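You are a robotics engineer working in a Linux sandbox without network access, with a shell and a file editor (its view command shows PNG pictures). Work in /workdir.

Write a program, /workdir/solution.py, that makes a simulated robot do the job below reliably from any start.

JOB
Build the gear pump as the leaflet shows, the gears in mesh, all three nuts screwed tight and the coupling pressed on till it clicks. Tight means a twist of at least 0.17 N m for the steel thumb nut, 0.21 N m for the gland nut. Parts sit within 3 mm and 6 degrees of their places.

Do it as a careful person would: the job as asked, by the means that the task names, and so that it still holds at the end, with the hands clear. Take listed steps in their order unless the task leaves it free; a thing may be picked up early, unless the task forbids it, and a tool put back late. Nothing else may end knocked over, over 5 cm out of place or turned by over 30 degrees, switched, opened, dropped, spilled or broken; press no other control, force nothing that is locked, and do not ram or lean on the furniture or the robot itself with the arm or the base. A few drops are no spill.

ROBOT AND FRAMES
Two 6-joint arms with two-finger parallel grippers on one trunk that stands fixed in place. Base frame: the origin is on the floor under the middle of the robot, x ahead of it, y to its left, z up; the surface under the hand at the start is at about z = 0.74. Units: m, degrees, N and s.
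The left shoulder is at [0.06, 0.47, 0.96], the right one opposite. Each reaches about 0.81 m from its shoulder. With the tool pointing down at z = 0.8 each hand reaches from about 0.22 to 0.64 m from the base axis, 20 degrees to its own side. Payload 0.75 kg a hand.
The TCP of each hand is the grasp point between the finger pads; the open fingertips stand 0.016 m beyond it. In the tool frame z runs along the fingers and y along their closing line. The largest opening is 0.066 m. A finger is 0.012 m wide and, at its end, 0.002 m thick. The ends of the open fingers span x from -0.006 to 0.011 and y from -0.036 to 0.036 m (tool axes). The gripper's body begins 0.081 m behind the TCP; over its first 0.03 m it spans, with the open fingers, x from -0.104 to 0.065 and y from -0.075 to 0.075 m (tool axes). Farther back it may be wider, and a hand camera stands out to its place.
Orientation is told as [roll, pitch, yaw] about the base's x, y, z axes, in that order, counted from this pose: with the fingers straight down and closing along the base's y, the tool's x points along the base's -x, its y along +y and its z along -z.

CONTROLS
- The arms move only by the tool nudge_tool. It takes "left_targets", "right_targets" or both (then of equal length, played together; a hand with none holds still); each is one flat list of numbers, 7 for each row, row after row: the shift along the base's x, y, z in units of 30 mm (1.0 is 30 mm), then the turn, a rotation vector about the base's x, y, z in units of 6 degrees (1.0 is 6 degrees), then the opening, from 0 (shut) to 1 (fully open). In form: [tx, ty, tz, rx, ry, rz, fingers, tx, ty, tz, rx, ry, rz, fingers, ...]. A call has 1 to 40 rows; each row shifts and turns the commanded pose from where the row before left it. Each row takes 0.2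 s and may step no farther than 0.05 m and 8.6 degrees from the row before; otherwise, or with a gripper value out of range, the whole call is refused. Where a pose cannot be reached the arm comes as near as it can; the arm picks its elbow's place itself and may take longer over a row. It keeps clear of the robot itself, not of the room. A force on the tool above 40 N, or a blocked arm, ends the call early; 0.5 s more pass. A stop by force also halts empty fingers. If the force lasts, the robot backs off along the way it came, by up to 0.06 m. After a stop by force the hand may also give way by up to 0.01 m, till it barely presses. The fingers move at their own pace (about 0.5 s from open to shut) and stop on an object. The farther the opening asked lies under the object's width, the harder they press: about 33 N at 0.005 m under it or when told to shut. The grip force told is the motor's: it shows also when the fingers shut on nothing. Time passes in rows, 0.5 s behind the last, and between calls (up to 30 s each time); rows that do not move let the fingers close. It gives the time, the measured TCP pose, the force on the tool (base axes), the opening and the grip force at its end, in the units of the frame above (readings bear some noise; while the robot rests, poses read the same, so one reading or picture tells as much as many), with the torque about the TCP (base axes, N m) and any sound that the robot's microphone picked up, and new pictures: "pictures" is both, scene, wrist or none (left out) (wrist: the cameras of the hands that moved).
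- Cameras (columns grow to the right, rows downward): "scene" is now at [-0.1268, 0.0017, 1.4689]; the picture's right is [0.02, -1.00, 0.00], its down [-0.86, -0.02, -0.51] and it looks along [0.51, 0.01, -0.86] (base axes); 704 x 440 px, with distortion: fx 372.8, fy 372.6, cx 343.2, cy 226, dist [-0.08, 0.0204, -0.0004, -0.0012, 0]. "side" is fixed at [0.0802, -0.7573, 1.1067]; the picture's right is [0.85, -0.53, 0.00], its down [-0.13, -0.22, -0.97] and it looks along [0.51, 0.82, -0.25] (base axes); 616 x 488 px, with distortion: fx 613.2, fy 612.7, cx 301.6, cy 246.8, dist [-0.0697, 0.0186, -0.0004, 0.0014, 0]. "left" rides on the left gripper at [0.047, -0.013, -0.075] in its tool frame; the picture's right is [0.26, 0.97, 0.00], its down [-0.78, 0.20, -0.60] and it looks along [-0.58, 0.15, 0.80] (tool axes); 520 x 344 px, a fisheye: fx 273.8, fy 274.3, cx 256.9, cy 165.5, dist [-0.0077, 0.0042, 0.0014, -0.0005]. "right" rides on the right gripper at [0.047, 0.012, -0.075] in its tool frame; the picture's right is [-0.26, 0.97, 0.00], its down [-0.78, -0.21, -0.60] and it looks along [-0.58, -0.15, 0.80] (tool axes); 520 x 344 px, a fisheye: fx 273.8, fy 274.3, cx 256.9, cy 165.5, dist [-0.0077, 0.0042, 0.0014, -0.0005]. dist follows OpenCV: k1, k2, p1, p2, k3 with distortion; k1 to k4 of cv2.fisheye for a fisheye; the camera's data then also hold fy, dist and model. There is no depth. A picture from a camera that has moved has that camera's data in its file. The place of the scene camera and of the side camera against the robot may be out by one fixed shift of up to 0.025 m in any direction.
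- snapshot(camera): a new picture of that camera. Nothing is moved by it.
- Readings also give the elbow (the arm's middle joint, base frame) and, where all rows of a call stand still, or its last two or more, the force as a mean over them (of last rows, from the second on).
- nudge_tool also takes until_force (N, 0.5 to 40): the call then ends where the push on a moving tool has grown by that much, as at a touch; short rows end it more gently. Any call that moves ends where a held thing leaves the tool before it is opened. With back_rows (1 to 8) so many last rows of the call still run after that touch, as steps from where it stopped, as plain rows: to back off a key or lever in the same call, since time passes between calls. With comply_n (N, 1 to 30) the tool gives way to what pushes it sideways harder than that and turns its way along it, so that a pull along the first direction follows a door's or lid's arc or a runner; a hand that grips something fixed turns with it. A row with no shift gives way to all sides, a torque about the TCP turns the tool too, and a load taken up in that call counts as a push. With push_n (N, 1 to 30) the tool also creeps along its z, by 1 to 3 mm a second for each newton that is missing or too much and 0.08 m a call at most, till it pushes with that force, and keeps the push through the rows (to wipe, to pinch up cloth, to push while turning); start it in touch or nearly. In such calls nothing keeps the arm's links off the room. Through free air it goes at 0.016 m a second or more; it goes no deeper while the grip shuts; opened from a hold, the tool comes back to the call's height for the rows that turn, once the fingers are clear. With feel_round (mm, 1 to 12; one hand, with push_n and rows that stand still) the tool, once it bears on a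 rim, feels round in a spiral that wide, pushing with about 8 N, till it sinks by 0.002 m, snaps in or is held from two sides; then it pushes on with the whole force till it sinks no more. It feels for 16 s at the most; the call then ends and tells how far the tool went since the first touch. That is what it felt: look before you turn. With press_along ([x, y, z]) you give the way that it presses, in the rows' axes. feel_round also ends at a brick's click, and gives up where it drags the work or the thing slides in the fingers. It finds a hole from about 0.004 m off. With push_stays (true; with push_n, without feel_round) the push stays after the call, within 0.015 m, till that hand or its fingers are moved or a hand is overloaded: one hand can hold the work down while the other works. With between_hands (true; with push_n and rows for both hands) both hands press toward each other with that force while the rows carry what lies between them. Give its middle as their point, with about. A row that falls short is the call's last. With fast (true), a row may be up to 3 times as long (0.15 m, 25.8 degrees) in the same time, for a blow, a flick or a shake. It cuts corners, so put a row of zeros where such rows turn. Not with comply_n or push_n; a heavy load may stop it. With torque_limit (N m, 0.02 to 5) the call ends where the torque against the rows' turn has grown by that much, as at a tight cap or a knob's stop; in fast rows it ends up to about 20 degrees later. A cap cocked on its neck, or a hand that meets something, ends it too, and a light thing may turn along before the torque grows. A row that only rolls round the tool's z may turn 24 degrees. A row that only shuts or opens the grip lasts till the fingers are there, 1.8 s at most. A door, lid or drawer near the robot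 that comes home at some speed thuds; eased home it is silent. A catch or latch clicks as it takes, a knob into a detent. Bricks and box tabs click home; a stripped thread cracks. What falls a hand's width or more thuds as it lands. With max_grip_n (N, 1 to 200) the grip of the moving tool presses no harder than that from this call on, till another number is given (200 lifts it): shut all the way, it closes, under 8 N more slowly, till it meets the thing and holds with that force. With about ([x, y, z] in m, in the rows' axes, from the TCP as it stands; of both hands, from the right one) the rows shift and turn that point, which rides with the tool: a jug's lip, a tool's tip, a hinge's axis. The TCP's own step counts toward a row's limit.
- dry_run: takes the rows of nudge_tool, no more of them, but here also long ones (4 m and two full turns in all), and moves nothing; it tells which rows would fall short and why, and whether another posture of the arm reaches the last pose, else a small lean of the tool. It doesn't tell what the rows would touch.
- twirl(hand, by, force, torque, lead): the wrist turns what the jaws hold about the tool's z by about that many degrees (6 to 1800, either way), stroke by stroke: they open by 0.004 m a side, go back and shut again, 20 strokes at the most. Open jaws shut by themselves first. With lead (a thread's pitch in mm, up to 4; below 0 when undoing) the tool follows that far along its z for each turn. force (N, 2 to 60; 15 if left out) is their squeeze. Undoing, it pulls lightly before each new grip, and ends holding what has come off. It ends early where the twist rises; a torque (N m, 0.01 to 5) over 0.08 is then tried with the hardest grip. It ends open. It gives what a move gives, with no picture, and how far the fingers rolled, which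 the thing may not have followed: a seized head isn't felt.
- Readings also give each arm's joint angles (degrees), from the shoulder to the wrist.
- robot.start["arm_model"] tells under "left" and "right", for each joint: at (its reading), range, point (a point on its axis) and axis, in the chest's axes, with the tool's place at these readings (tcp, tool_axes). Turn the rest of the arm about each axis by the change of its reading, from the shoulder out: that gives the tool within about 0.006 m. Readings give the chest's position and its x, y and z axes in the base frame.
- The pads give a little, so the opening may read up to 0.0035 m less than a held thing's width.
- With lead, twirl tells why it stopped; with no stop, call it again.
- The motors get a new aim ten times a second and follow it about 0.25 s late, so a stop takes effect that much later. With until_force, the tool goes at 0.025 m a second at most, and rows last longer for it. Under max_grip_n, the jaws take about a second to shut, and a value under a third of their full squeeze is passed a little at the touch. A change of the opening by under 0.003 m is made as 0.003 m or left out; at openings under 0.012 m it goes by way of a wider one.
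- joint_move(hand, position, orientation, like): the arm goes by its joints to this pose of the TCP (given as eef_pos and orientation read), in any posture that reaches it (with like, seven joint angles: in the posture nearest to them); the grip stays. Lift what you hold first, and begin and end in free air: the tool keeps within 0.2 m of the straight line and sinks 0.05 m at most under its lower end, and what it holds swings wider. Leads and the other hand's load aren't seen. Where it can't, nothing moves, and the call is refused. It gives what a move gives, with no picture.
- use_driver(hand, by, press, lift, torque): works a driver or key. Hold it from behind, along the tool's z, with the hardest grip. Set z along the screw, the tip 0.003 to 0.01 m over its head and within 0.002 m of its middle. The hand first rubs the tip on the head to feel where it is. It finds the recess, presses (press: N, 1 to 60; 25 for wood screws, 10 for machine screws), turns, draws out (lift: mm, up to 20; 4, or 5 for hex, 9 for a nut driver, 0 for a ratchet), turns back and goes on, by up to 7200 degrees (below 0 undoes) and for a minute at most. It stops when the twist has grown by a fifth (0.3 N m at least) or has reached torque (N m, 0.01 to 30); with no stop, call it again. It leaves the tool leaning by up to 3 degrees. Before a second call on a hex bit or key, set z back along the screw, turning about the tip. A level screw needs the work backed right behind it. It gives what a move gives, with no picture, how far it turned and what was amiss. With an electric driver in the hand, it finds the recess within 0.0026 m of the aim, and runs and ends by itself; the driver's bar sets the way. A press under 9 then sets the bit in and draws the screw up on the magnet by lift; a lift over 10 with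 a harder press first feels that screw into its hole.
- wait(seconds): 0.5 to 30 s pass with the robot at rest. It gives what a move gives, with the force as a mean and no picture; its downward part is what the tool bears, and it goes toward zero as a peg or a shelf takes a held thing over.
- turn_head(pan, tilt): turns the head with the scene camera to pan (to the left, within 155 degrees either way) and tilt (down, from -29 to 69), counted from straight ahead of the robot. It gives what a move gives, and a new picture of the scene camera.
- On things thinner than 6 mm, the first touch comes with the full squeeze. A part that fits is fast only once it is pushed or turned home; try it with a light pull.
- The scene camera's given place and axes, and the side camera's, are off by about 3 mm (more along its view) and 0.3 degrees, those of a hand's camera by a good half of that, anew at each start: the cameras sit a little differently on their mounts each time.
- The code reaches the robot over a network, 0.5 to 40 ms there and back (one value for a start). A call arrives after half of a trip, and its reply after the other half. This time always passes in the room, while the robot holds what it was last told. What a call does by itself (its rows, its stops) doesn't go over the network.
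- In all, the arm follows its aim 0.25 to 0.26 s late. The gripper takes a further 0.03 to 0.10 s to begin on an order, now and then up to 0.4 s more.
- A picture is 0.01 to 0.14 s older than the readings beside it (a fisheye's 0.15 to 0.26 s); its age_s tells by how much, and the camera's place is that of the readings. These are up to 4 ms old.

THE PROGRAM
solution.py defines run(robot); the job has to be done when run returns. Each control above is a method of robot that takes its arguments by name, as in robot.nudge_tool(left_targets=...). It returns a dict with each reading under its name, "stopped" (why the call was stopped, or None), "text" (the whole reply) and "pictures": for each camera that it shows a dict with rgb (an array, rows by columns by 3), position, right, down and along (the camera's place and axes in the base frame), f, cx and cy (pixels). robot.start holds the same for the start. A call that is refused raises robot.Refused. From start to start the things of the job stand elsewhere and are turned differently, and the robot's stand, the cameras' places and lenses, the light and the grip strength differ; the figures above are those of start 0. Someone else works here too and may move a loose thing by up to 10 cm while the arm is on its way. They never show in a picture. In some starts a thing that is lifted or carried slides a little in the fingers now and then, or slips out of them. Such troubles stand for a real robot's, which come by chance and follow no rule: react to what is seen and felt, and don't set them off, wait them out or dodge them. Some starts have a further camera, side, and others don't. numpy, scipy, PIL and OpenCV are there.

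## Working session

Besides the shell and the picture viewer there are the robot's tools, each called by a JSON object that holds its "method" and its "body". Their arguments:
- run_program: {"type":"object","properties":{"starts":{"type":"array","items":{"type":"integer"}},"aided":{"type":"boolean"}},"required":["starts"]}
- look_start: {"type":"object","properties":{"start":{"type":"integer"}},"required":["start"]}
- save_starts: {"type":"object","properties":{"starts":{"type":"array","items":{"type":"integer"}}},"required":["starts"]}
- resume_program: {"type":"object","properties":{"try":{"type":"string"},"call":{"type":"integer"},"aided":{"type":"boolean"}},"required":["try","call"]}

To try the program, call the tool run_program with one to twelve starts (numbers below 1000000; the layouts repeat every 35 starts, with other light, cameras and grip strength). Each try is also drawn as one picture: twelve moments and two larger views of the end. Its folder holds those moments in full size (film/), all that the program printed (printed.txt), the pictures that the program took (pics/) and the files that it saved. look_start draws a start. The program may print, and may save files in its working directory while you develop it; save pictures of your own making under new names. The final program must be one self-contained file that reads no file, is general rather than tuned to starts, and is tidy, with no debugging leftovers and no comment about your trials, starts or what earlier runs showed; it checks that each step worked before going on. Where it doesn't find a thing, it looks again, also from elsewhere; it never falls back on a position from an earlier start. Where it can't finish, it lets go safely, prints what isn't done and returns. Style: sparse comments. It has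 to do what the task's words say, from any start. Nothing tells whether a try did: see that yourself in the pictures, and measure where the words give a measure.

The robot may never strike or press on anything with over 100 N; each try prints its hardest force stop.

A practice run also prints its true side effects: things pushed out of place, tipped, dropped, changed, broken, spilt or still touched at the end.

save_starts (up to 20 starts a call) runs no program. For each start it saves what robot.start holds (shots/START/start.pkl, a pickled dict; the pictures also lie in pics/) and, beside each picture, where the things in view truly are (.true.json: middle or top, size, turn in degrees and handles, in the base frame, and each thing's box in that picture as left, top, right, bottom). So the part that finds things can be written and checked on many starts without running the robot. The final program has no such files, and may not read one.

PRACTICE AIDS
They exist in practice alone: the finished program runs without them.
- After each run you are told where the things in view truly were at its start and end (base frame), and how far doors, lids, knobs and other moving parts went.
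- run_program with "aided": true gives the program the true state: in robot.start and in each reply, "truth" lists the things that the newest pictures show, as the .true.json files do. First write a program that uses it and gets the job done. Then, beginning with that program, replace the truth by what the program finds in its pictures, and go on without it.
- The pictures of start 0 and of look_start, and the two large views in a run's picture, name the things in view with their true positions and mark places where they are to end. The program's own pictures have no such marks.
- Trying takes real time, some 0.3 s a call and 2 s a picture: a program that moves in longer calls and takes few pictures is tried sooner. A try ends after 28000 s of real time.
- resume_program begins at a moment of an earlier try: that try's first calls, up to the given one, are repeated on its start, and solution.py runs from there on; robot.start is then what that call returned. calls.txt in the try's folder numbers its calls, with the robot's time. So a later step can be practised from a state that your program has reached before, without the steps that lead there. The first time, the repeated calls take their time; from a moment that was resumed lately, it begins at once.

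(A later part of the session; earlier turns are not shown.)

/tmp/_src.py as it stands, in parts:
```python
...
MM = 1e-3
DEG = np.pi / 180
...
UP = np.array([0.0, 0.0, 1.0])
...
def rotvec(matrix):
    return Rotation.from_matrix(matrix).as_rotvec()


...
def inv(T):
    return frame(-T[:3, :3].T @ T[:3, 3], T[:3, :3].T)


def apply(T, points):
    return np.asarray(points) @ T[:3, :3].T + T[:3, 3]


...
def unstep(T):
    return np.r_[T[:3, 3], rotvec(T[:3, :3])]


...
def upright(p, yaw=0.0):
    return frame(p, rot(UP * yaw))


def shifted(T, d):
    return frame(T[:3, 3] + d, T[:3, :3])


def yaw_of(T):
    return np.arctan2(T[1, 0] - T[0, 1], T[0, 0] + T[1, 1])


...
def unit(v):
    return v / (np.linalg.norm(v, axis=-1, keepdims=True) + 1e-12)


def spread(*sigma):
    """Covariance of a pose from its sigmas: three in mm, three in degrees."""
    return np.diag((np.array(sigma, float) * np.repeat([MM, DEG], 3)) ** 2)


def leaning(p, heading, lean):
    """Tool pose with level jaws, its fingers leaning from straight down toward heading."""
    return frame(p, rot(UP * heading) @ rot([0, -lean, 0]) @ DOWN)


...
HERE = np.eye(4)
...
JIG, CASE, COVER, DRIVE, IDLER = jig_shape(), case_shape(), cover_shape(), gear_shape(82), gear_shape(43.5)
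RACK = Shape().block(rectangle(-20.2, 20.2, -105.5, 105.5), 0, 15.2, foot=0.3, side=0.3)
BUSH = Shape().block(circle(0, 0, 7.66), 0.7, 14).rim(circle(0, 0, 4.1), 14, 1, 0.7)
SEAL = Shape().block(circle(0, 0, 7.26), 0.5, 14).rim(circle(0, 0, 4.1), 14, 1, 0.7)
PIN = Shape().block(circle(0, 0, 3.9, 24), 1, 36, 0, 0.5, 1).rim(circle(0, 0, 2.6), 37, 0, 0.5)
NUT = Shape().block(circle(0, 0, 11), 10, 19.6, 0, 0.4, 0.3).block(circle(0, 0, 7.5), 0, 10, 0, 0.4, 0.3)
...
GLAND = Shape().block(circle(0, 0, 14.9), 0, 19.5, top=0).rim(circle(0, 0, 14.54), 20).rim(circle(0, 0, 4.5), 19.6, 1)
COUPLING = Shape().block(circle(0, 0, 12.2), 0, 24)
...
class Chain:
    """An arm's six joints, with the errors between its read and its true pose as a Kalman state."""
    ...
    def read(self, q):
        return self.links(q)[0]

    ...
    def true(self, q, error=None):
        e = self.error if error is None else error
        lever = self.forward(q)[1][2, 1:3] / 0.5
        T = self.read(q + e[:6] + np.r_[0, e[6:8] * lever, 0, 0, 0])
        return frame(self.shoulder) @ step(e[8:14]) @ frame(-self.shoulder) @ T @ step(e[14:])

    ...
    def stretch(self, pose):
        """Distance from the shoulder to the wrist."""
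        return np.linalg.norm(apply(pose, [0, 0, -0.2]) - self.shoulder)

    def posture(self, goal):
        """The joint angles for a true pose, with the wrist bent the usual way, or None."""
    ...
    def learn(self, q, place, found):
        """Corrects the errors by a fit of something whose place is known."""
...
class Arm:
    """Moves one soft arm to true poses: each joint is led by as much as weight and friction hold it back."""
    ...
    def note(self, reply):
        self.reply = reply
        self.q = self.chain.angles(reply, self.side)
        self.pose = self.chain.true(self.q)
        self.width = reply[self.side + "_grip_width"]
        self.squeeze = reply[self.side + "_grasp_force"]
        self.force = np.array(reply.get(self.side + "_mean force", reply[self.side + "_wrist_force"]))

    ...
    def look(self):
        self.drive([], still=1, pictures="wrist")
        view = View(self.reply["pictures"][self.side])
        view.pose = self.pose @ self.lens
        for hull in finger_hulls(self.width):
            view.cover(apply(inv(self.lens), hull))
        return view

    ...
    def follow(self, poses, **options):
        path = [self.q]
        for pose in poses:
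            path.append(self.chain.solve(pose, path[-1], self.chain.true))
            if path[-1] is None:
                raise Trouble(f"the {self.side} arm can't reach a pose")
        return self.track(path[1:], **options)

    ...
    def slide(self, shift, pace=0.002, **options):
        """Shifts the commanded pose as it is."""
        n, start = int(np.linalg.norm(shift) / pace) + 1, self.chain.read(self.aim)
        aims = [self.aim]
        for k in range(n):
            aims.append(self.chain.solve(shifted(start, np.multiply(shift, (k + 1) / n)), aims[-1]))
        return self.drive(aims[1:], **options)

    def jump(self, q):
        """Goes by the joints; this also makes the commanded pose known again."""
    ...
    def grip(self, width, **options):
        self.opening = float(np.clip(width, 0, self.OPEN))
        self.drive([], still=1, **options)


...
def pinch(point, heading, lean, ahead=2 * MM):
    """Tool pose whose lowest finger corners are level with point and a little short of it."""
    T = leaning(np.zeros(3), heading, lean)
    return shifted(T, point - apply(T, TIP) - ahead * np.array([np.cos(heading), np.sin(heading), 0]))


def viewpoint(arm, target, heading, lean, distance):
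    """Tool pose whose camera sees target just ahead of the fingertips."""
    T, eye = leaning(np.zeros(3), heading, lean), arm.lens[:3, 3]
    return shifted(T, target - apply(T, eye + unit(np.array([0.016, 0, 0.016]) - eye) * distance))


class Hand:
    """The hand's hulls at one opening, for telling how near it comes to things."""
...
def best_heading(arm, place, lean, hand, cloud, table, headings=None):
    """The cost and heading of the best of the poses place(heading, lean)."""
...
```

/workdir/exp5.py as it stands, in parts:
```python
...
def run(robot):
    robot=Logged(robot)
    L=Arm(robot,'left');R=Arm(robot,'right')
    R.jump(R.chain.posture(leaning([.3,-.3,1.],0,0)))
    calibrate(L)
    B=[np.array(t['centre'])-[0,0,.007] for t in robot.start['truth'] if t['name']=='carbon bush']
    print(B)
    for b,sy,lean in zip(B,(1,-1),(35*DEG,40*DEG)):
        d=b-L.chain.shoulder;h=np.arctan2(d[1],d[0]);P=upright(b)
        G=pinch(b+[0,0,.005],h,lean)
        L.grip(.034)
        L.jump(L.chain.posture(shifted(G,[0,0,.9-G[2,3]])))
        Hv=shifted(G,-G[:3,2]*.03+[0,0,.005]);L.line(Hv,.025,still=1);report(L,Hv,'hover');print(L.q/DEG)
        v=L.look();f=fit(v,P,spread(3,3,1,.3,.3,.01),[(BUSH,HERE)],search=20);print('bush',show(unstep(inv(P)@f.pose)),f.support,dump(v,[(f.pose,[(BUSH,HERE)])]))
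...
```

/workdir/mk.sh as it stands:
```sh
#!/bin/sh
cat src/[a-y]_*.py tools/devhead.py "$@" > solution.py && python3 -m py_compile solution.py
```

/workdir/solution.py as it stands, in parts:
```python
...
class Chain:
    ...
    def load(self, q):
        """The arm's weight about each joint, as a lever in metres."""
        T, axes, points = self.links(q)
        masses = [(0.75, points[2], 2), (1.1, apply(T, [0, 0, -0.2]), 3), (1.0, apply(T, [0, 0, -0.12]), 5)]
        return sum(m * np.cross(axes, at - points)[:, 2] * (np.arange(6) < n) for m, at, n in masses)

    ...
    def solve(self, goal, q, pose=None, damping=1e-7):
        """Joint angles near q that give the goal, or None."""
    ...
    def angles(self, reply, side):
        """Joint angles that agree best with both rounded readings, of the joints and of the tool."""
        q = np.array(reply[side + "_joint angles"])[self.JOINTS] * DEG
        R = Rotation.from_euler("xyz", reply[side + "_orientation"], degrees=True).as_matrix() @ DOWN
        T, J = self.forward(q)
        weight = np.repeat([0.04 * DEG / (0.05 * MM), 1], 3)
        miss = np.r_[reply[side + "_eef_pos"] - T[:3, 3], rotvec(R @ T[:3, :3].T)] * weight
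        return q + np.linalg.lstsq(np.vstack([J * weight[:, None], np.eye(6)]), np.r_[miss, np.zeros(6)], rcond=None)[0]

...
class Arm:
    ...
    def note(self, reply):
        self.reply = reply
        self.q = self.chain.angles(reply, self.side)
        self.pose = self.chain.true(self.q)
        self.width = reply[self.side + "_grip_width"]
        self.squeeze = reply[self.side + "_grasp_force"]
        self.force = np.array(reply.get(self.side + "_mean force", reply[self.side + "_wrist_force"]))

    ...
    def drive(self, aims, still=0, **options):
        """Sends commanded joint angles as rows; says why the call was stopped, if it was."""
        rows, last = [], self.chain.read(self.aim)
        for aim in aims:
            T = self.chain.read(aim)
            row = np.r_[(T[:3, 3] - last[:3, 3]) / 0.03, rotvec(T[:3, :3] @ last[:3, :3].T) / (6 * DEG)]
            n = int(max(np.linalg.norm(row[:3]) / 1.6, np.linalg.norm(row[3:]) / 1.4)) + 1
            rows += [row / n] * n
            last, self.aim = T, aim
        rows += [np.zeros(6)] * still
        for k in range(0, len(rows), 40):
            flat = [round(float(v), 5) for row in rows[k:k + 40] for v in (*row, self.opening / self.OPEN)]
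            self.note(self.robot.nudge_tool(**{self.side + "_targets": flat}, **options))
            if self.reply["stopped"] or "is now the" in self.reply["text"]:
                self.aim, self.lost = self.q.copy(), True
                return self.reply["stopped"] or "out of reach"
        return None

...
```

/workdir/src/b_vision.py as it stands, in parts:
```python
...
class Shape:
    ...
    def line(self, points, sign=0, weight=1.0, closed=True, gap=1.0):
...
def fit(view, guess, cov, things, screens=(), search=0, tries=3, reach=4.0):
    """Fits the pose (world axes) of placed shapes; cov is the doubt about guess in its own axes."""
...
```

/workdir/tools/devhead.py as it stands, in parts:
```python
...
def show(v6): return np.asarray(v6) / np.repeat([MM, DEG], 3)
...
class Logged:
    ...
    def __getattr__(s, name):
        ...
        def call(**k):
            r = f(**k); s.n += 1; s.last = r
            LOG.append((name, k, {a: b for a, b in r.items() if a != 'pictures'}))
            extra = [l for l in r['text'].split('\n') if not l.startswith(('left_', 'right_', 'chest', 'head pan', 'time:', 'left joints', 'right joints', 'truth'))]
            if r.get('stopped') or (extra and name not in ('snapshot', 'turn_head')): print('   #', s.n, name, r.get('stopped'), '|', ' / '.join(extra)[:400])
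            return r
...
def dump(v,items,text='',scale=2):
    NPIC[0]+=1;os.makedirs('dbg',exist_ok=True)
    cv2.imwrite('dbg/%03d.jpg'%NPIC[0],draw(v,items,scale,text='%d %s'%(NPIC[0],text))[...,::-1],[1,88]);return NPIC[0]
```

```bash
cd /workdir; cat > src/g_work.py <<'E'


# ---------------------------------------------------------------- handling

class Thing:
    """Something on the table; width is what the jaws span, grip the fingertips' height over its foot."""

    def __init__(self, name, shape, pose=None, width=0.0, grip=0.0):
        self.name, self.shape, self.pose, self.width, self.grip = name, shape, pose, width * MM, grip * MM

    def grasp(self, pose, heading, lean):
        return pinch(apply(pose, [0, 0, self.grip]), heading, lean)


class Bench:
    """Both arms and what is known of the things."""

    def __init__(self, robot):
        self.robot = robot
        self.left, self.right = Arm(robot, "left"), Arm(robot, "right")
        self.jig, self.things = None, []

    @property
    def table(self):
        return self.jig.pose[2, 3]

    def on_jig(self, x, y, z, yaw=0.0):
        return self.jig.pose @ upright(np.array([x, y, z]) * MM, yaw)

    def cloud(self, but=None):
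        return np.vstack([apply(t.pose, t.shape.cloud) for t in self.things if t is not but and t.pose is not None])

    def screens(self, view, *but):
        eye = view.pose[:3, 3]
        return [(t.shape, t.pose) for t in self.things
                if t not in but and t.pose is not None and np.linalg.norm(t.pose[:3, 3] - eye) < 0.25]

    def travel(self, arm, goal, level=0.0):
        """Rises, crosses over everything and comes to rest at or above goal."""
        level = max(level, self.table + 0.15)

        def raised(pose):
            pose = shifted(pose, UP * max(0, level - pose[2, 3]))
            while arm.chain.stretch(pose) > 0.594:
                pose = shifted(pose, unit(arm.chain.shoulder - pose[:3, 3]) * [1, 1, 0] * 0.002)
            return pose

        if arm.pose[2, 3] < level - 0.01:
            arm.line(raised(arm.pose), 0.025)
        if arm.lost:
            arm.jump(arm.chain.posture(shifted(raised(arm.pose), UP * 0.004)))
        start, end = arm.q, arm.chain.posture(raised(goal))
        way = [arm.chain.true(start + (end - start) * t) for t in np.linspace(0, 1, 6)]
        n = int(sum(max(np.linalg.norm(d[:3]) / 0.028, np.linalg.norm(d[3:]) / (6 * DEG))
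                    for d in (unstep(inv(a) @ b) for a, b in zip(way, way[1:])))) + 2
        t = np.arange(1, n + 1) / n
        return arm.follow([raised(arm.chain.true(start + (end - start) * s)) for s in (t + 3 * t ** 2 - 2 * t ** 3) / 2])

    def park(self, arm):
        side = np.sign(arm.chain.shoulder[1])
        self.travel(arm, leaning([0.3, side * 0.42, 1.0], 0, 0))

    def see_jig(self, arm, view=None):
        """Corrects the arm's errors by a picture of the jig and of what sits on it."""
        view = view or arm.look()
        doubt = arm.chain.doubt(arm.q, self.jig.pose)[1]
        far = np.trace(doubt[:3, :3]) > (4 * MM) ** 2
        things, screens = [(JIG, HERE)], self.screens(view, self.jig)
        found = fit(view, self.jig.pose, 4 * doubt + spread(0.5, 0.5, 0.5, 0.2, 0.2, 0.2), things, screens,
                    *((55, 8, 6) if far else (8, 2, 4)))
        found = fit(view, found.pose, spread(5, 5, 5, 2, 2, 2), things, screens, reach=3)
        debug('jig', view, self.jig.pose, found, things, screens)
        if found.support > 0.55:
            arm.chain.learn(arm.q, self.jig.pose, found)
            arm.pose = arm.chain.true(arm.q)
            view.pose = arm.pose @ arm.lens
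        return found.support > 0.55

    def calibrate(self, arm):
        side = np.sign(arm.chain.shoulder[1])
        for heading, lean, distance in ((40, 8, 0.22), (10, 14, 0.2), (72, 20, 0.19), (42, -8, 0.2), (40, 30, 0.17)):
            goal = viewpoint(arm, self.on_jig(0, 0, 30)[:3, 3], -side * heading * DEG, lean * DEG, distance)
            self.travel(arm, goal, self.table + 0.14)
            self.see_jig(arm)

    def plan(self, arm, thing, seat, leans=(25, 30, 35, 40, 44), slack=7 * MM):
        """The lean and the two headings for taking a thing to seat."""
        cloud, best = self.cloud(thing), (np.inf, None)
        wide, narrow = Hand(thing.width + 10 * MM), Hand(thing.width + slack)
        for lean in np.array(leans) * DEG:
            put = best_heading(arm, lambda h, a: thing.grasp(seat, h, a), lean, narrow, cloud, self.table)
            if put[0] < best[0]:
                take = best_heading(arm, lambda h, a: thing.grasp(thing.pose, h, a), lean, wide, cloud, self.table)
                best = min(best, (put[0] + 0.5 * take[0], (lean, take[1], put[1])), key=lambda b: b[0])
        return best[1]

    def spot(self, arm, thing, doubt, search):
        """Finds a standing thing anew in the hand's picture."""
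        view = arm.look()
        things, screens = [(thing.shape, HERE)], self.screens(view, thing)
        found = fit(view, thing.pose, doubt, things, screens, search)
        debug(thing.name, view, thing.pose, found, things, screens)
        if found.support > 0.45:
            thing.pose = found.pose
        return found.support > 0.45

    def descend(self, arm, goal, point=np.zeros(3), gain=0.6, pace=0.002, **options):
        """Goes on down to goal's height, mending part of the sideways miss of a point on the tool."""
        miss = apply(goal, point) - apply(arm.pose, point)
        return arm.slide(miss * [gain, gain, 1], pace, **options)

    def take(self, arm, thing, heading, lean):
        def over(height):
            return shifted(thing.grasp(thing.pose, heading, lean), UP * height)

        arm.opening = min(thing.width + 16 * MM, arm.OPEN)
        self.travel(arm, over(0))
        arm.line(shifted(over(0.045), -over(0)[:3, 2] * [0.02, 0.02, 0]), 0.02)
        self.spot(arm, thing, spread(4, 4, 0.7, 0.2, 0.2, 3), 22)
        arm.line(over(0.03))
        arm.line(over(0.016), 0.005)
        self.spot(arm, thing, spread(1, 1, 0.7, 0.2, 0.2, 1), 6)
        self.descend(arm, over(0), pace=0.004)
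        self.spot(arm, thing, spread(0.6, 0.6, 0.7, 0.2, 0.2, 1), 0)
        arm.grip(0)
        held = inv(arm.pose) @ thing.pose
        report(arm, over(0), 'shut')
        return held
E
cat >> tools/devhead.py <<'E'
def debug(name,view,guess,found,things,screens=()):
    print('   fit',name,show(unstep(inv(guess)@found.pose)),round(found.support,2),int(found.count),'pic',dump(view,[(found.pose,things,screens)],name))
def report(A,G,tag,pt=np.zeros(3)):
    e=(apply(A.pose,pt)-apply(G,pt))/MM;print(f'  {tag:8s} #{A.robot.n} t{A.reply["time"]:.0f}',e,rotvec(A.pose[:3,:3]@G[:3,:3].T)/DEG,'F',A.force.round(0),'w',round(A.width/MM,1),A.squeeze);return e
def truth(robot,name,near=None):
    T=[t for t in robot.last.get('truth',[]) if name in t['name']]
    if near is not None and T:T=[min(T,key=lambda t:np.linalg.norm(np.array(t['centre'])-near))]
    for t in T:print('   TRUE',t['name'],((np.array(t['centre'])-[.575,.03,.74])/MM).round(0),'yaw',t['yaw'],'tilt',t['tilt'],'z',((np.array(t['foot_top_z'])-.74)/MM).round(0))
KINDS={'carbon bush':(BUSH,15.3,5.5),'dowel pin':(PIN,7.8,25),'gear case':(CASE,26,5),'drive gear':(DRIVE,8,32),'idler gear':(IDLER,8,31),'pump cover':(COVER,22,12),
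 'shaft seal':(SEAL,14.5,5.5),'steel thumb nut':(NUT,22,9),'gland nut':(GLAND,29.8,9),'shaft coupling':(COUPLING,24.4,10)}
def aided_bench(robot):
    B=Bench(robot);B.jig=Thing('jig',JIG,JP);B.things=[B.jig,Thing('rack',RACK,upright([.585,.2845,.74]))]
    for t in robot.start['truth']:
        if t['name'] in KINDS:
            s,w,g=KINDS[t['name']];B.things.append(Thing(t['name'],s,upright([*t['centre'][:2],t['foot_top_z'][0]],(t['yaw']+90-(18 if t['name'] in('drive gear','idler gear') else 0))*DEG),w,g))
    B.get=lambda n:[t for t in B.things if n in t.name]
    return B
def save_state(B,name):
    r=B.robot;get=B.__dict__.pop('get',None);B.robot=B.left.robot=B.right.robot=None
    st=dict(n=r.n,bench={k:v for k,v in B.__dict__.items() if k not in('left','right','jig','things')},
      arms={a.side:({k:v for k,v in a.__dict__.items() if k not in('chain','reply')},a.chain.__dict__) for a in(B.left,B.right)},
      things=[{k:v for k,v in t.__dict__.items() if k!='shape'} for t in B.things])
    pickle.dump(st,open('state_%s.pkl'%name,'wb'));print('STATE',name,'call',r.n)
    B.robot=B.left.robot=B.right.robot=r;B.get=get
def load_state(robot,blob):
    import base64,zlib
    st=pickle.loads(zlib.decompress(base64.b64decode(blob)));B=Bench.__new__(Bench);B.__dict__.update(st['bench']);B.robot=robot;robot.n=st['n']
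    for side,(d,c) in st['arms'].items():
        a=Arm.__new__(Arm);a.__dict__.update(d);a.chain=Chain.__new__(Chain);a.chain.__dict__.update(c);a.robot=robot;a.note(robot.start);setattr(B,side,a)
    B.things=[]
    for d in st['things']:
        t=Thing.__new__(Thing);t.__dict__.update(d);t.shape={'jig':JIG,'rack':RACK,**{k:v[0] for k,v in KINDS.items()}}[t.name];B.things.append(t)
    B.jig=B.things[0];B.get=lambda n:[t for t in B.things if n in t.name]
    return B
E
cat > tools/blob.py <<'E'
import sys,base64,zlib
print('BLOB="%s"'%base64.b64encode(zlib.compress(open(sys.argv[1],'rb').read())).decode())
E
python3 - <<'E'
s=open('/workdir/tools/devhead.py').read()
s=s.replace("'right joints', 'truth'))]","'right joints', 'truth', 'stops so far'))]")
open('/workdir/tools/devhead.py','w').write(s)
E
cat > exp8.py <<'E'
def inhand(B,arm,th,held,v,cov=spread(1,1,1,2,2,.01)):
    g=arm.pose@held;things=[(th.shape,HERE)];sc=B.screens(v,th);f=fit(v,g,cov,things,sc,search=5);debug('held',v,g,f,things,sc);return inv(arm.pose)@f.pose
def run(robot):
    robot=Logged(robot);B=aided_bench(robot);L,R=B.left,B.right
    B.park(R);B.calibrate(L)
    for th,seat,rim,deep in[(B.get('bush')[0],(0,12.5),42,4),(B.get('bush')[1],(0,-12.5),42,4),(B.get('pin')[0],(14,-36),42,9),(B.get('pin')[1],(14,36),42,9)]:
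        S=B.on_jig(*seat,rim);lean,h1,h2=B.plan(L,th,shifted(S,[0,0,-deep*MM+1.5*MM]));print(th.name,lean/DEG,h1/DEG,h2/DEG)
        held=B.take(L,th,h1,lean);truth(robot,th.name,th.pose[:3,3])
        L.line(shifted(L.pose,[0,0,.02]),.005);L.line(shifted(L.pose,[0,0,.03]),.015);inhand(B,L,th,held,L.look())
        S=S@upright([0,0,0],h2-h1+yaw_of(th.pose));th.pose=None
        def over(z):return shifted(S,[0,0,z*MM])@inv(held)
        B.travel(L,over(45));L.line(over(25),.015);v=L.look();th.pose=L.pose@held;B.see_jig(L,v);inhand(B,L,th,held,v)
        L.line(over(10),.005);report(L,over(10),'10',held[:3,3])
        B.descend(L,over(3),held[:3,3]);report(L,over(3),'3',held[:3,3])
        v=L.look();th.pose=L.pose@held;B.see_jig(L,v);inhand(B,L,th,held,v);truth(robot,th.name,S[:3,3])
        for k in range(4):
            B.descend(L,over(-deep),held[:3,3]);e=report(L,over(-deep),'in',held[:3,3])
            v=L.look();th.pose=L.pose@held;inhand(B,L,th,held,v);truth(robot,th.name,S[:3,3])
            if e[2]<2:break
            L.line(over(10),.005);L.line(over(4),.003);report(L,over(4),'4',held[:3,3])
        L.grip(th.width+.007);dump(L.look(),[]);truth(robot,th.name,S[:3,3])
        L.line(shifted(L.pose,[0,0,.04]),.01);dump(L.look(),[]);truth(robot,th.name,S[:3,3])
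        th.pose=B.on_jig(*seat,28 if 'bush' in th.name else 31)
    save_state(B,'pins')
E
./mk.sh exp8.py
```

```text
(no output)
```

{"method": "run_program", "body": {"starts": [0,1], "aided": true}}

```text
start 0: the program crashed; ended at 0 s after 0 calls; force stops 0; side effects: none; picture: runs/015_start0/film.png
truly, at the start (base frame, m): dowel pin middle [0.585, 0.25, 0.76], turned -90.0 degrees; dowel pin middle [0.585, 0.202, 0.76], turned -90.0 degrees; carbon bush middle [0.416, 0.087, 0.747], turned -119.0 degrees; carbon bush middle [0.363, 0.126, 0.747], turned -54.0 degrees; gear case middle [0.494, -0.177, 0.748], turned -93.0 degrees; drive gear middle [0.585, 0.364, 0.785], turned -79.0 degrees; idler gear middle [0.585, 0.304, 0.766], turned -79.0 degrees; pump cover middle [0.658, -0.192, 0.752], turned -77.0 degrees; shaft seal middle [0.473, 0.183, 0.747], turned -88.0 degrees; steel thumb nut middle [0.388, -0.088, 0.75], turned -84.0 degrees; steel thumb nut middle [0.313, -0.071, 0.75], turned -68.0 degrees; gland nut middle [0.362, -0.218, 0.75], turned -69.0 degrees; shaft coupling middle [0.389, 0.285, 0.752], turned -64.0 degrees
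truly, at the end (base frame, m): dowel pin middle [0.585, 0.25, 0.76], turned -90.0 degrees; dowel pin middle [0.585, 0.202, 0.76], turned -90.0 degrees; carbon bush middle [0.416, 0.087, 0.747], turned -119.0 degrees; carbon bush middle [0.363, 0.126, 0.747], turned -54.0 degrees; gear case middle [0.494, -0.177, 0.748], turned -93.0 degrees; drive gear middle [0.585, 0.364, 0.785], turned -79.0 degrees; idler gear middle [0.585, 0.304, 0.766], turned -79.0 degrees; pump cover middle [0.658, -0.192, 0.752], turned -77.0 degrees; shaft seal middle [0.473, 0.183, 0.747], turned -88.0 degrees; steel thumb nut middle [0.388, -0.088, 0.75], turned -84.0 degrees; steel thumb nut middle [0.313, -0.071, 0.75], turned -68.0 degrees; gland nut middle [0.362, -0.218, 0.75], turned -69.0 degrees; shaft coupling middle [0.389, 0.285, 0.752], turned -64.0 degrees
Traceback (most recent call last):
  File "solution.py", line 958, in run
    robot=Logged(robot);B=aided_bench(robot);L,R=B.left,B.right
                          ~~~~~~~~~~~^^^^^^^
  File "solution.py", line 932, in aided_bench
    B=Bench(robot);B.jig=Thing('jig',JIG,JP);B.things=[B.jig,Thing('rack',RACK,upright([.585,.2845,.74]))]
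                                         ^^
NameError: name 'JP' is not defined. Did you mean: 'UP'?

start 1: the program crashed; ended at 0 s after 0 calls; force stops 0; side effects: none; picture: runs/015_start1/film.png
truly, at the start (base frame, m): dowel pin middle [0.585, 0.25, 0.76], turned -90.0 degrees; dowel pin middle [0.585, 0.202, 0.76], turned -90.0 degrees; carbon bush middle [0.387, 0.159, 0.747], turned -94.0 degrees; carbon bush middle [0.509, 0.17, 0.747], turned -68.0 degrees; gear case middle [0.494, -0.134, 0.748], turned -99.0 degrees; drive gear middle [0.585, 0.364, 0.785], turned -79.0 degrees; idler gear middle [0.585, 0.304, 0.766], turned -79.0 degrees; pump cover middle [0.642, -0.192, 0.752], turned -85.0 degrees; shaft seal middle [0.517, 0.283, 0.747], turned -63.0 degrees; steel thumb nut middle [0.422, -0.124, 0.75], turned -103.0 degrees; steel thumb nut middle [0.359, -0.165, 0.75], turned -108.0 degrees; gland nut middle [0.358, -0.248, 0.75], turned -76.0 degrees; shaft coupling middle [0.405, 0.337, 0.752], turned -57.0 degrees
truly, at the end (base frame, m): dowel pin middle [0.585, 0.25, 0.76], turned -90.0 degrees; dowel pin middle [0.585, 0.202, 0.76], turned -90.0 degrees; carbon bush middle [0.387, 0.159, 0.747], turned -94.0 degrees; carbon bush middle [0.509, 0.17, 0.747], turned -68.0 degrees; gear case middle [0.494, -0.134, 0.748], turned -99.0 degrees; drive gear middle [0.585, 0.364, 0.785], turned -79.0 degrees; idler gear middle [0.585, 0.304, 0.766], turned -79.0 degrees; pump cover middle [0.642, -0.192, 0.752], turned -85.0 degrees; shaft seal middle [0.517, 0.283, 0.747], turned -63.0 degrees; steel thumb nut middle [0.422, -0.124, 0.75], turned -103.0 degrees; steel thumb nut middle [0.359, -0.165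, 0.75], turned -108.0 degrees; gland nut middle [0.358, -0.248, 0.75], turned -76.0 degrees; shaft coupling middle [0.405, 0.337, 0.752], turned -57.0 degrees
Traceback (most recent call last):
  File "solution.py", line 958, in run
    robot=Logged(robot);B=aided_bench(robot);L,R=B.left,B.right
                          ~~~~~~~~~~~^^^^^^^
  File "solution.py", line 932, in aided_bench
    B=Bench(robot);B.jig=Thing('jig',JIG,JP);B.things=[B.jig,Thing('rack',RACK,upright([.585,.2845,.74]))]
                                         ^^
NameError: name 'JP' is not defined. Did you mean: 'UP'?
```

```bash
cd /workdir; echo 'JP=upright([.575,.03,.74])' >> tools/devhead.py; cat > tools/mock.py <<'E'
"""kinematic stand-in, only to catch crashes"""
import sys,os,pickle,json,runpy,numpy as np
os.makedirs('/tmp/mock',exist_ok=True);os.chdir('/tmp/mock')
g=runpy.run_path('/workdir/solution.py');n=sys.argv[1] if len(sys.argv)>1 else '0'
st=pickle.load(open(f'/workdir/shots/{n}/start.pkl','rb'));st['truth']=json.load(open(f'/workdir/shots/{n}/pics/000_scene.true.json'))['things']
from scipy.spatial.transform import Rotation as Ro
class Refused(Exception):pass
class Mock:
    start=st;Refused=Refused
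    def __init__(s):
        s.c={h:g['Chain'](st,h) for h in('left','right')};s.q={h:s.c[h].angles(st,h) for h in s.c};s.w={h:.066 for h in s.c};s.t=0
    def reply(s):
        r={k:v for k,v in st.items()};r.update(stopped=None,text='',time=s.t,truth=[])
        for h in s.c:
            T=s.c[h].read(s.q[h]);r[h+'_eef_pos']=T[:3,3].tolist();r[h+'_orientation']=Ro.from_matrix(T[:3,:3]@g['DOWN']).as_euler('xyz',degrees=True).tolist()
            r[h+'_joint angles']=np.insert(np.degrees(s.q[h]),2,0).tolist();r[h+'_grip_width']=s.w[h]
        return r
    def nudge_tool(s,**k):
        for h in s.c:
            rows=np.reshape(k.get(h+'_targets',[]),(-1,7));assert len(rows)<=40
            for r in rows:
                assert np.linalg.norm(r[:3])*.03<=.05 and np.linalg.norm(r[3:6])*6<=8.6 and 0<=r[6]<=1
                T=s.c[h].read(s.q[h]);q=s.c[h].solve(g['frame'](T[:3,3]+r[:3]*.03,g['rot'](r[3:6]*np.radians(6))@T[:3,:3]),s.q[h])
                if q is None:print('MOCK unreachable')
                else:s.q[h]=q
                s.w[h]=max(r[6]*.066,.007);s.t+=.2
        s.t+=.5;return s.reply()
    def joint_move(s,hand,like,**k):s.q[hand]=np.radians(np.delete(like,2));s.t+=1;return s.reply()
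    def __getattr__(s,n):return lambda **k:s.reply()
g['run'](Mock())
E
./mk.sh exp8.py; time python3 tools/mock.py | tail -30 | cut -c1-200
```

```text
   # 96 nudge_tool None | 
   # 97 nudge_tool None | 
   fit dowel pin [ 0.08  0.03 -0.03 -0.    0.   -0.  ] 0.03 1 pic 41
   # 98 nudge_tool None | 
  shut     #98 t130 [-0.21 -0.25  0.  ] [-0.25  0.15  0.01] F [-0. -0. -0.] w 7.0 0.0
   # 99 nudge_tool None | 
   # 100 nudge_tool None | 
   # 101 nudge_tool None | 
   fit held [ 0.14 -0.01 -0.02 -0.05  0.2   0.  ] 0.05 2 pic 42
   # 102 nudge_tool None | 
   # 103 nudge_tool None | 
   # 104 nudge_tool None | 
   fit jig [-16.32  -6.66  11.79  -0.23   2.8   -1.64] 0.11 35 pic 43
   fit held [ 0.14 -0.01 -0.02 -0.05  0.2   0.  ] 0.05 2 pic 44
   # 105 nudge_tool None | 
  10       #105 t139 [ 0.15 -0.01 -0.25] [-0.04 -0.04 -0.03] F [-0. -0. -0.] w 7.0 0.0
   # 106 nudge_tool None | 
  3        #106 t140 [ 0.06 -0.01 -0.  ] [-0.04 -0.04 -0.03] F [-0. -0. -0.] w 7.0 0.0
   # 107 nudge_tool None | 
   fit jig [ 6.85  6.85 -3.93  3.14  2.43  3.45] 0.09 34 pic 45
   fit held [ 0.28  0.04  0.01 -0.04  0.38  0.  ] 0.07 1 pic 46
   # 108 nudge_tool None | 
  in       #108 t143 [ 0.02 -0.   -0.  ] [-0.04 -0.04 -0.03] F [-0. -0. -0.] w 7.0 0.0
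   # 109 nudge_tool None | 
   fit held [-0.15  0.   -0.04 -0.02 -0.15 -0.  ] 0.04 0 pic 47
   # 110 nudge_tool None | 
   # 111 nudge_tool None | 
   # 112 nudge_tool None | 
   # 113 nudge_tool None | 
STATE pins call 113
real	0m13.341s
user	0m14.623s
sys	0m1.095s
```

```bash
cd /workdir; sed -i "s/text='',time=s.t/text='time: 0',time=s.t/" tools/mock.py
```

```text
(no output)
```

{"method": "run_program", "body": {"starts": [0,1], "aided": true}}

```text
start 0: the program ran to its end; ended at 215 s after 162 calls; force stops 0; side effects: none; picture: runs/016_start0/film.png
truly, at the start (base frame, m): dowel pin middle [0.585, 0.25, 0.76], turned -90.0 degrees; dowel pin middle [0.585, 0.202, 0.76], turned -90.0 degrees; carbon bush middle [0.416, 0.087, 0.747], turned -119.0 degrees; carbon bush middle [0.363, 0.126, 0.747], turned -54.0 degrees; gear case middle [0.494, -0.177, 0.748], turned -93.0 degrees; drive gear middle [0.585, 0.364, 0.785], turned -79.0 degrees; idler gear middle [0.585, 0.304, 0.766], turned -79.0 degrees; pump cover middle [0.658, -0.192, 0.752], turned -77.0 degrees; shaft seal middle [0.473, 0.183, 0.747], turned -88.0 degrees; steel thumb nut middle [0.388, -0.088, 0.75], turned -84.0 degrees; steel thumb nut middle [0.313, -0.071, 0.75], turned -68.0 degrees; gland nut middle [0.362, -0.218, 0.75], turned -69.0 degrees; shaft coupling middle [0.389, 0.285, 0.752], turned -64.0 degrees
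truly, at the end (base frame, m): dowel pin middle [0.589, -0.006, 0.786], turned 169.0 degrees; dowel pin middle [0.655, 0.086, 0.744], turned -152.0 degrees; carbon bush middle [0.574, 0.041, 0.786], turned -179.0 degrees; carbon bush middle [0.576, 0.018, 0.786], turned -110.0 degrees; gear case middle [0.494, -0.177, 0.748], turned -93.0 degrees; drive gear middle [0.585, 0.364, 0.785], turned -79.0 degrees; idler gear middle [0.585, 0.304, 0.766], turned -79.0 degrees; pump cover middle [0.658, -0.192, 0.752], turned -77.0 degrees; shaft seal middle [0.473, 0.183, 0.747], turned -88.0 degrees; steel thumb nut middle [0.388, -0.088, 0.75], turned -84.0 degrees; steel thumb nut middle [0.313, -0.071, 0.75], turned -68.0 degrees; gland nut middle [0.362, -0.218, 0.75], turned -69.0 degrees; shaft coupling middle [0.389, 0.285, 0.752], turned -64.0 degrees; gear pump leaflet middle [0.759, 0.129, 0.873], turned -86.0 degrees
.0 tilt 2 z [34. 71.]
   TRUE dowel pin [ 14. -36.  46.] yaw 169.0 tilt 0 z [28. 65.]
   TRUE dowel pin [ 14. -36.  46.] yaw 169.0 tilt 0 z [28. 65.]
dowel pin 35.0 35.79405142817068 -55.5680962157972
   fit dowel pin [-0.03 -0.63  0.04  0.    0.   -0.01] 0.39 11 pic 46
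   fit dowel pin [ 0.2  -0.26 -0.    0.   -0.   -0.  ] 0.31 12 pic 47
   fit dowel pin [ 0.15 -0.28 -0.23  0.01  0.   -0.  ] 0.49 22 pic 48
  shut     #132 t176 [-1.01 -0.42 -2.22] [ 0.24  0.1  -0.03] F [-4.  3.  3.] w 6.7 32.8
   TRUE dowel pin [  9. 172.  21.] yaw -93.0 tilt 3 z [ 2. 40.]
   fit held [-0.95 -0.49 -1.24  0.77 -1.48  0.  ] 0.63 24 pic 49
   fit jig [ 0.25 -0.27  0.08 -0.07  0.07 -0.1 ] 0.7 218 pic 50
   fit held [-0.05  0.35  0.42 -0.1  -0.39 -0.  ] 0.65 23 pic 51
  10       #140 t188 [-0.29 -1.18 -1.88] [0.08 0.33 0.15] F [0. 0. 4.] w 6.7 32.9
  3        #141 t189 [ 0.13 -0.47  1.42] [0.09 0.31 0.06] F [1. 0. 4.] w 6.7 32.6
   fit jig [-0.2   0.21 -0.8   0.08  0.15 -0.06] 0.76 254 pic 52
   fit held [-0.23  0.41  0.34 -0.29 -0.02  0.  ] 0.49 8 pic 53
   TRUE dowel pin [14. 37. 64.] yaw 176.0 tilt 2 z [45. 82.]
  in       #143 t192 [ 0.92 -1.73  7.49] [-0.36 -0.06  0.2 ] F [0. 1. 8.] w 6.7 33.3
   fit held [-0.15  0.2   0.06 -0.15 -0.07 -0.  ] 0.45 7 pic 54
   TRUE dowel pin [15. 36. 59.] yaw 178.0 tilt 0 z [41. 78.]
  4        #146 t195 [-0.47 -0.48 -0.07] [-0.02  0.2  -0.  ] F [-0. -1.  4.] w 6.7 33.0
  in       #147 t197 [ 0.2  -1.31  3.2 ] [-0.26 -0.13 -0.01] F [-5.  2.  5.] w 6.7 32.9
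   fit held [-0.18  0.24  0.08 -0.29 -0.25  0.  ] 0.51 6 pic 55
   TRUE dowel pin [14. 36. 54.] yaw 179.0 tilt 0 z [36. 73.]
  4        #150 t201 [-1.83  2.2  -4.31] [0.35 0.45 0.29] F [-8.  6.  2.] w 6.7 32.8
  in       #151 t202 [ 0.21 -1.45  6.64] [-0.1   0.34  0.3 ] F [-7.  4.  4.] w 6.7 32.9
   fit held [-0.24  0.24 -0.02 -0.15 -0.22  0.  ] 0.55 8 pic 56
   TRUE dowel pin [14. 36. 57.] yaw 179.0 tilt 0 z [38. 75.]
  4        #154 t205 [-0.54 -0.66  0.75] [-0.02 -0.02  0.07] F [-9.  5.  3.] w 6.7 32.5
  in       #155 t207 [ 1.48 -2.41  7.53] [-0.55 -0.37  0.11] F [-10.   7.   8.] w 6.7 32.9
   fit held [-0.48  0.06 -0.66  0.63 -0.69  0.  ] 0.38 6 pic 57
   TRUE dowel pin [15. 35. 60.] yaw 180.0 tilt 1 z [41. 78.]
  4        #158 t211 [-3.1  -0.29 -4.04] [ 0.31  0.71 -0.23] F [-14.   9.   1.] w 6.7 33.1
   TRUE dowel pin [15. 35. 60.] yaw 180.0 tilt 15 z [41. 79.]
   # 161 nudge_tool None | heard: thud
   TRUE dowel pin [ 14. -36.  46.] yaw 169.0 tilt 0 z [28. 65.]
STATE pins call 162

start 1: the program ran to its end; ended at 198 s after 144 calls; force stops 0; side effects: none; picture: runs/016_start1/film.png
truly, at the start (base frame, m): dowel pin middle [0.585, 0.25, 0.76], turned -90.0 degrees; dowel pin middle [0.585, 0.202, 0.76], turned -90.0 degrees; carbon bush middle [0.387, 0.159, 0.747], turned -94.0 degrees; carbon bush middle [0.509, 0.17, 0.747], turned -68.0 degrees; gear case middle [0.494, -0.134, 0.748], turned -99.0 degrees; drive gear middle [0.585, 0.364, 0.785], turned -79.0 degrees; idler gear middle [0.585, 0.304, 0.766], turned -79.0 degrees; pump cover middle [0.642, -0.192, 0.752], turned -85.0 degrees; shaft seal middle [0.517, 0.283, 0.747], turned -63.0 degrees; steel thumb nut middle [0.422, -0.124, 0.75], turned -103.0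 degrees; steel thumb nut middle [0.359, -0.165, 0.75], turned -108.0 degrees; gland nut middle [0.358, -0.248, 0.75], turned -76.0 degrees; shaft coupling middle [0.405, 0.337, 0.752], turned -57.0 degrees
truly, at the end (base frame, m): dowel pin middle [0.589, -0.006, 0.786], turned 169.0 degrees; dowel pin middle [0.589, 0.066, 0.786], turned 178.0 degrees; carbon bush middle [0.574, 0.043, 0.786], turned -139.0 degrees; carbon bush middle [0.574, 0.017, 0.786], turned -120.0 degrees; gear case middle [0.494, -0.134, 0.748], turned -99.0 degrees; drive gear middle [0.585, 0.364, 0.785], turned -79.0 degrees; idler gear middle [0.585, 0.304, 0.766], turned -79.0 degrees; pump cover middle [0.642, -0.192, 0.752], turned -85.0 degrees; shaft seal middle [0.517, 0.283, 0.747], turned -63.0 degrees; steel thumb nut middle [0.422, -0.124, 0.75], turned -103.0 degrees; steel thumb nut middle [0.359, -0.165, 0.75], turned -108.0 degrees; gland nut middle [0.358, -0.248, 0.75], turned -76.0 degrees; shaft coupling middle [0.405, 0.337, 0.752], turned -57.0 degrees; gear pump leaflet middle [0.799, -0.034, 0.873], turned -89.0 degrees
7 -0.    0.   -0.01 -0.04] 0.64 28 pic 35
   fit dowel pin [-0.22  0.01  0.01 -0.01 -0.03 -0.02] 0.72 35 pic 36
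  shut     #102 t139 [0.9  0.14 0.82] [ 0.07  0.2  -0.25] F [-11.   7.   4.] w 6.4 33.2
   TRUE dowel pin [ 10. 220.  21.] yaw -90.0 tilt 1 z [ 2. 39.]
   fit held [ 0.52 -0.12  0.15  1.04 -0.24  0.  ] 0.64 29 pic 37
   fit jig [ 0.76 -0.28 -0.59 -0.1  -0.27 -0.16] 0.87 125 pic 38
   fit held [ 0.65  0.18 -0.04  0.67  0.2   0.  ] 0.89 42 pic 39
  10       #110 t152 [-1.21 -0.22 -2.19] [ 0.22  0.42 -0.03] F [-4.  4.  3.] w 6.4 32.9
  3        #111 t153 [-1.04 -0.2   0.73] [0.26 0.42 0.06] F [-4.  2.  3.] w 6.4 32.7
   fit jig [ 0.65 -0.45 -0.47 -0.45 -0.06 -0.76] 0.74 185 pic 40
   fit held [ 0.63  0.08 -0.07  0.51  0.12  0.  ] 0.88 41 pic 41
   TRUE dowel pin [ 14. -38.  63.] yaw 170.0 tilt 1 z [45. 82.]
  in       #113 t156 [0.34 0.27 0.8 ] [0.18 0.47 0.26] F [-10.   6.   4.] w 6.4 33.6
   fit held [ 0.37 -0.37 -0.88  0.23 -0.12  0.  ] 0.92 28 pic 42
   TRUE dowel pin [ 15. -37.  52.] yaw 170.0 tilt 4 z [33. 71.]
   TRUE dowel pin [ 14. -36.  46.] yaw 169.0 tilt 0 z [28. 65.]
   TRUE dowel pin [ 14. -36.  46.] yaw 169.0 tilt 0 z [28. 65.]
dowel pin 35.0 35.767959238717815 -55.58866206771058
   fit dowel pin [ 0.22 -0.45  0.03 -0.01 -0.01 -0.05] 0.57 17 pic 45
   fit dowel pin [-0.27  0.08 -0.08 -0.02 -0.03  0.  ] 0.59 23 pic 46
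   fit dowel pin [-0.21  0.14 -0.17 -0.01 -0.02  0.  ] 0.56 26 pic 47
  shut     #128 t175 [-0.19  0.41 -1.18] [ 0.13  0.16 -0.06] F [-7.  5.  4.] w 6.8 33.0
   TRUE dowel pin [ 10. 172.  21.] yaw -90.0 tilt 0 z [ 2. 39.]
   fit held [-0.66  0.12 -0.02  0.11  0.13 -0.  ] 0.61 25 pic 48
   fit jig [ 0.33 -0.53 -0.6  -0.26 -0.18 -0.16] 0.69 194 pic 49
   fit held [-0.38  0.32  0.05  0.63 -0.18  0.  ] 0.93 37 pic 50
  10       #136 t188 [ 0.62 -1.02  0.98] [-0.16  0.18 -0.07] F [ 1. -0.  3.] w 6.8 32.8
  3        #137 t190 [ 0.14 -0.93 -0.41] [-0.18  0.19 -0.09] F [ 1. -1.  3.] w 6.8 33.4
   fit jig [ 0.09 -0.01 -0.19  0.01  0.02  0.01] 0.73 249 pic 51
   fit held [-0.3   0.3  -0.06  0.66 -0.04  0.  ] 0.69 14 pic 52
   TRUE dowel pin [15. 35. 62.] yaw 178.0 tilt 0 z [44. 81.]
  in       #139 t192 [-0.82 -0.1   0.22] [-0.13  0.32 -0.22] F [-2.  0.  3.] w 6.8 33.0
   fit held [-0.19  0.17 -0.06  0.1  -0.01  0.  ] 0.75 9 pic 53
   TRUE dowel pin [14. 36. 51.] yaw 178.0 tilt 0 z [32. 69.]
   TRUE dowel pin [14. 36. 46.] yaw 178.0 tilt 0 z [28. 65.]
   TRUE dowel pin [14. 36. 46.] yaw 178.0 tilt 0 z [28. 65.]
STATE pins call 144
```

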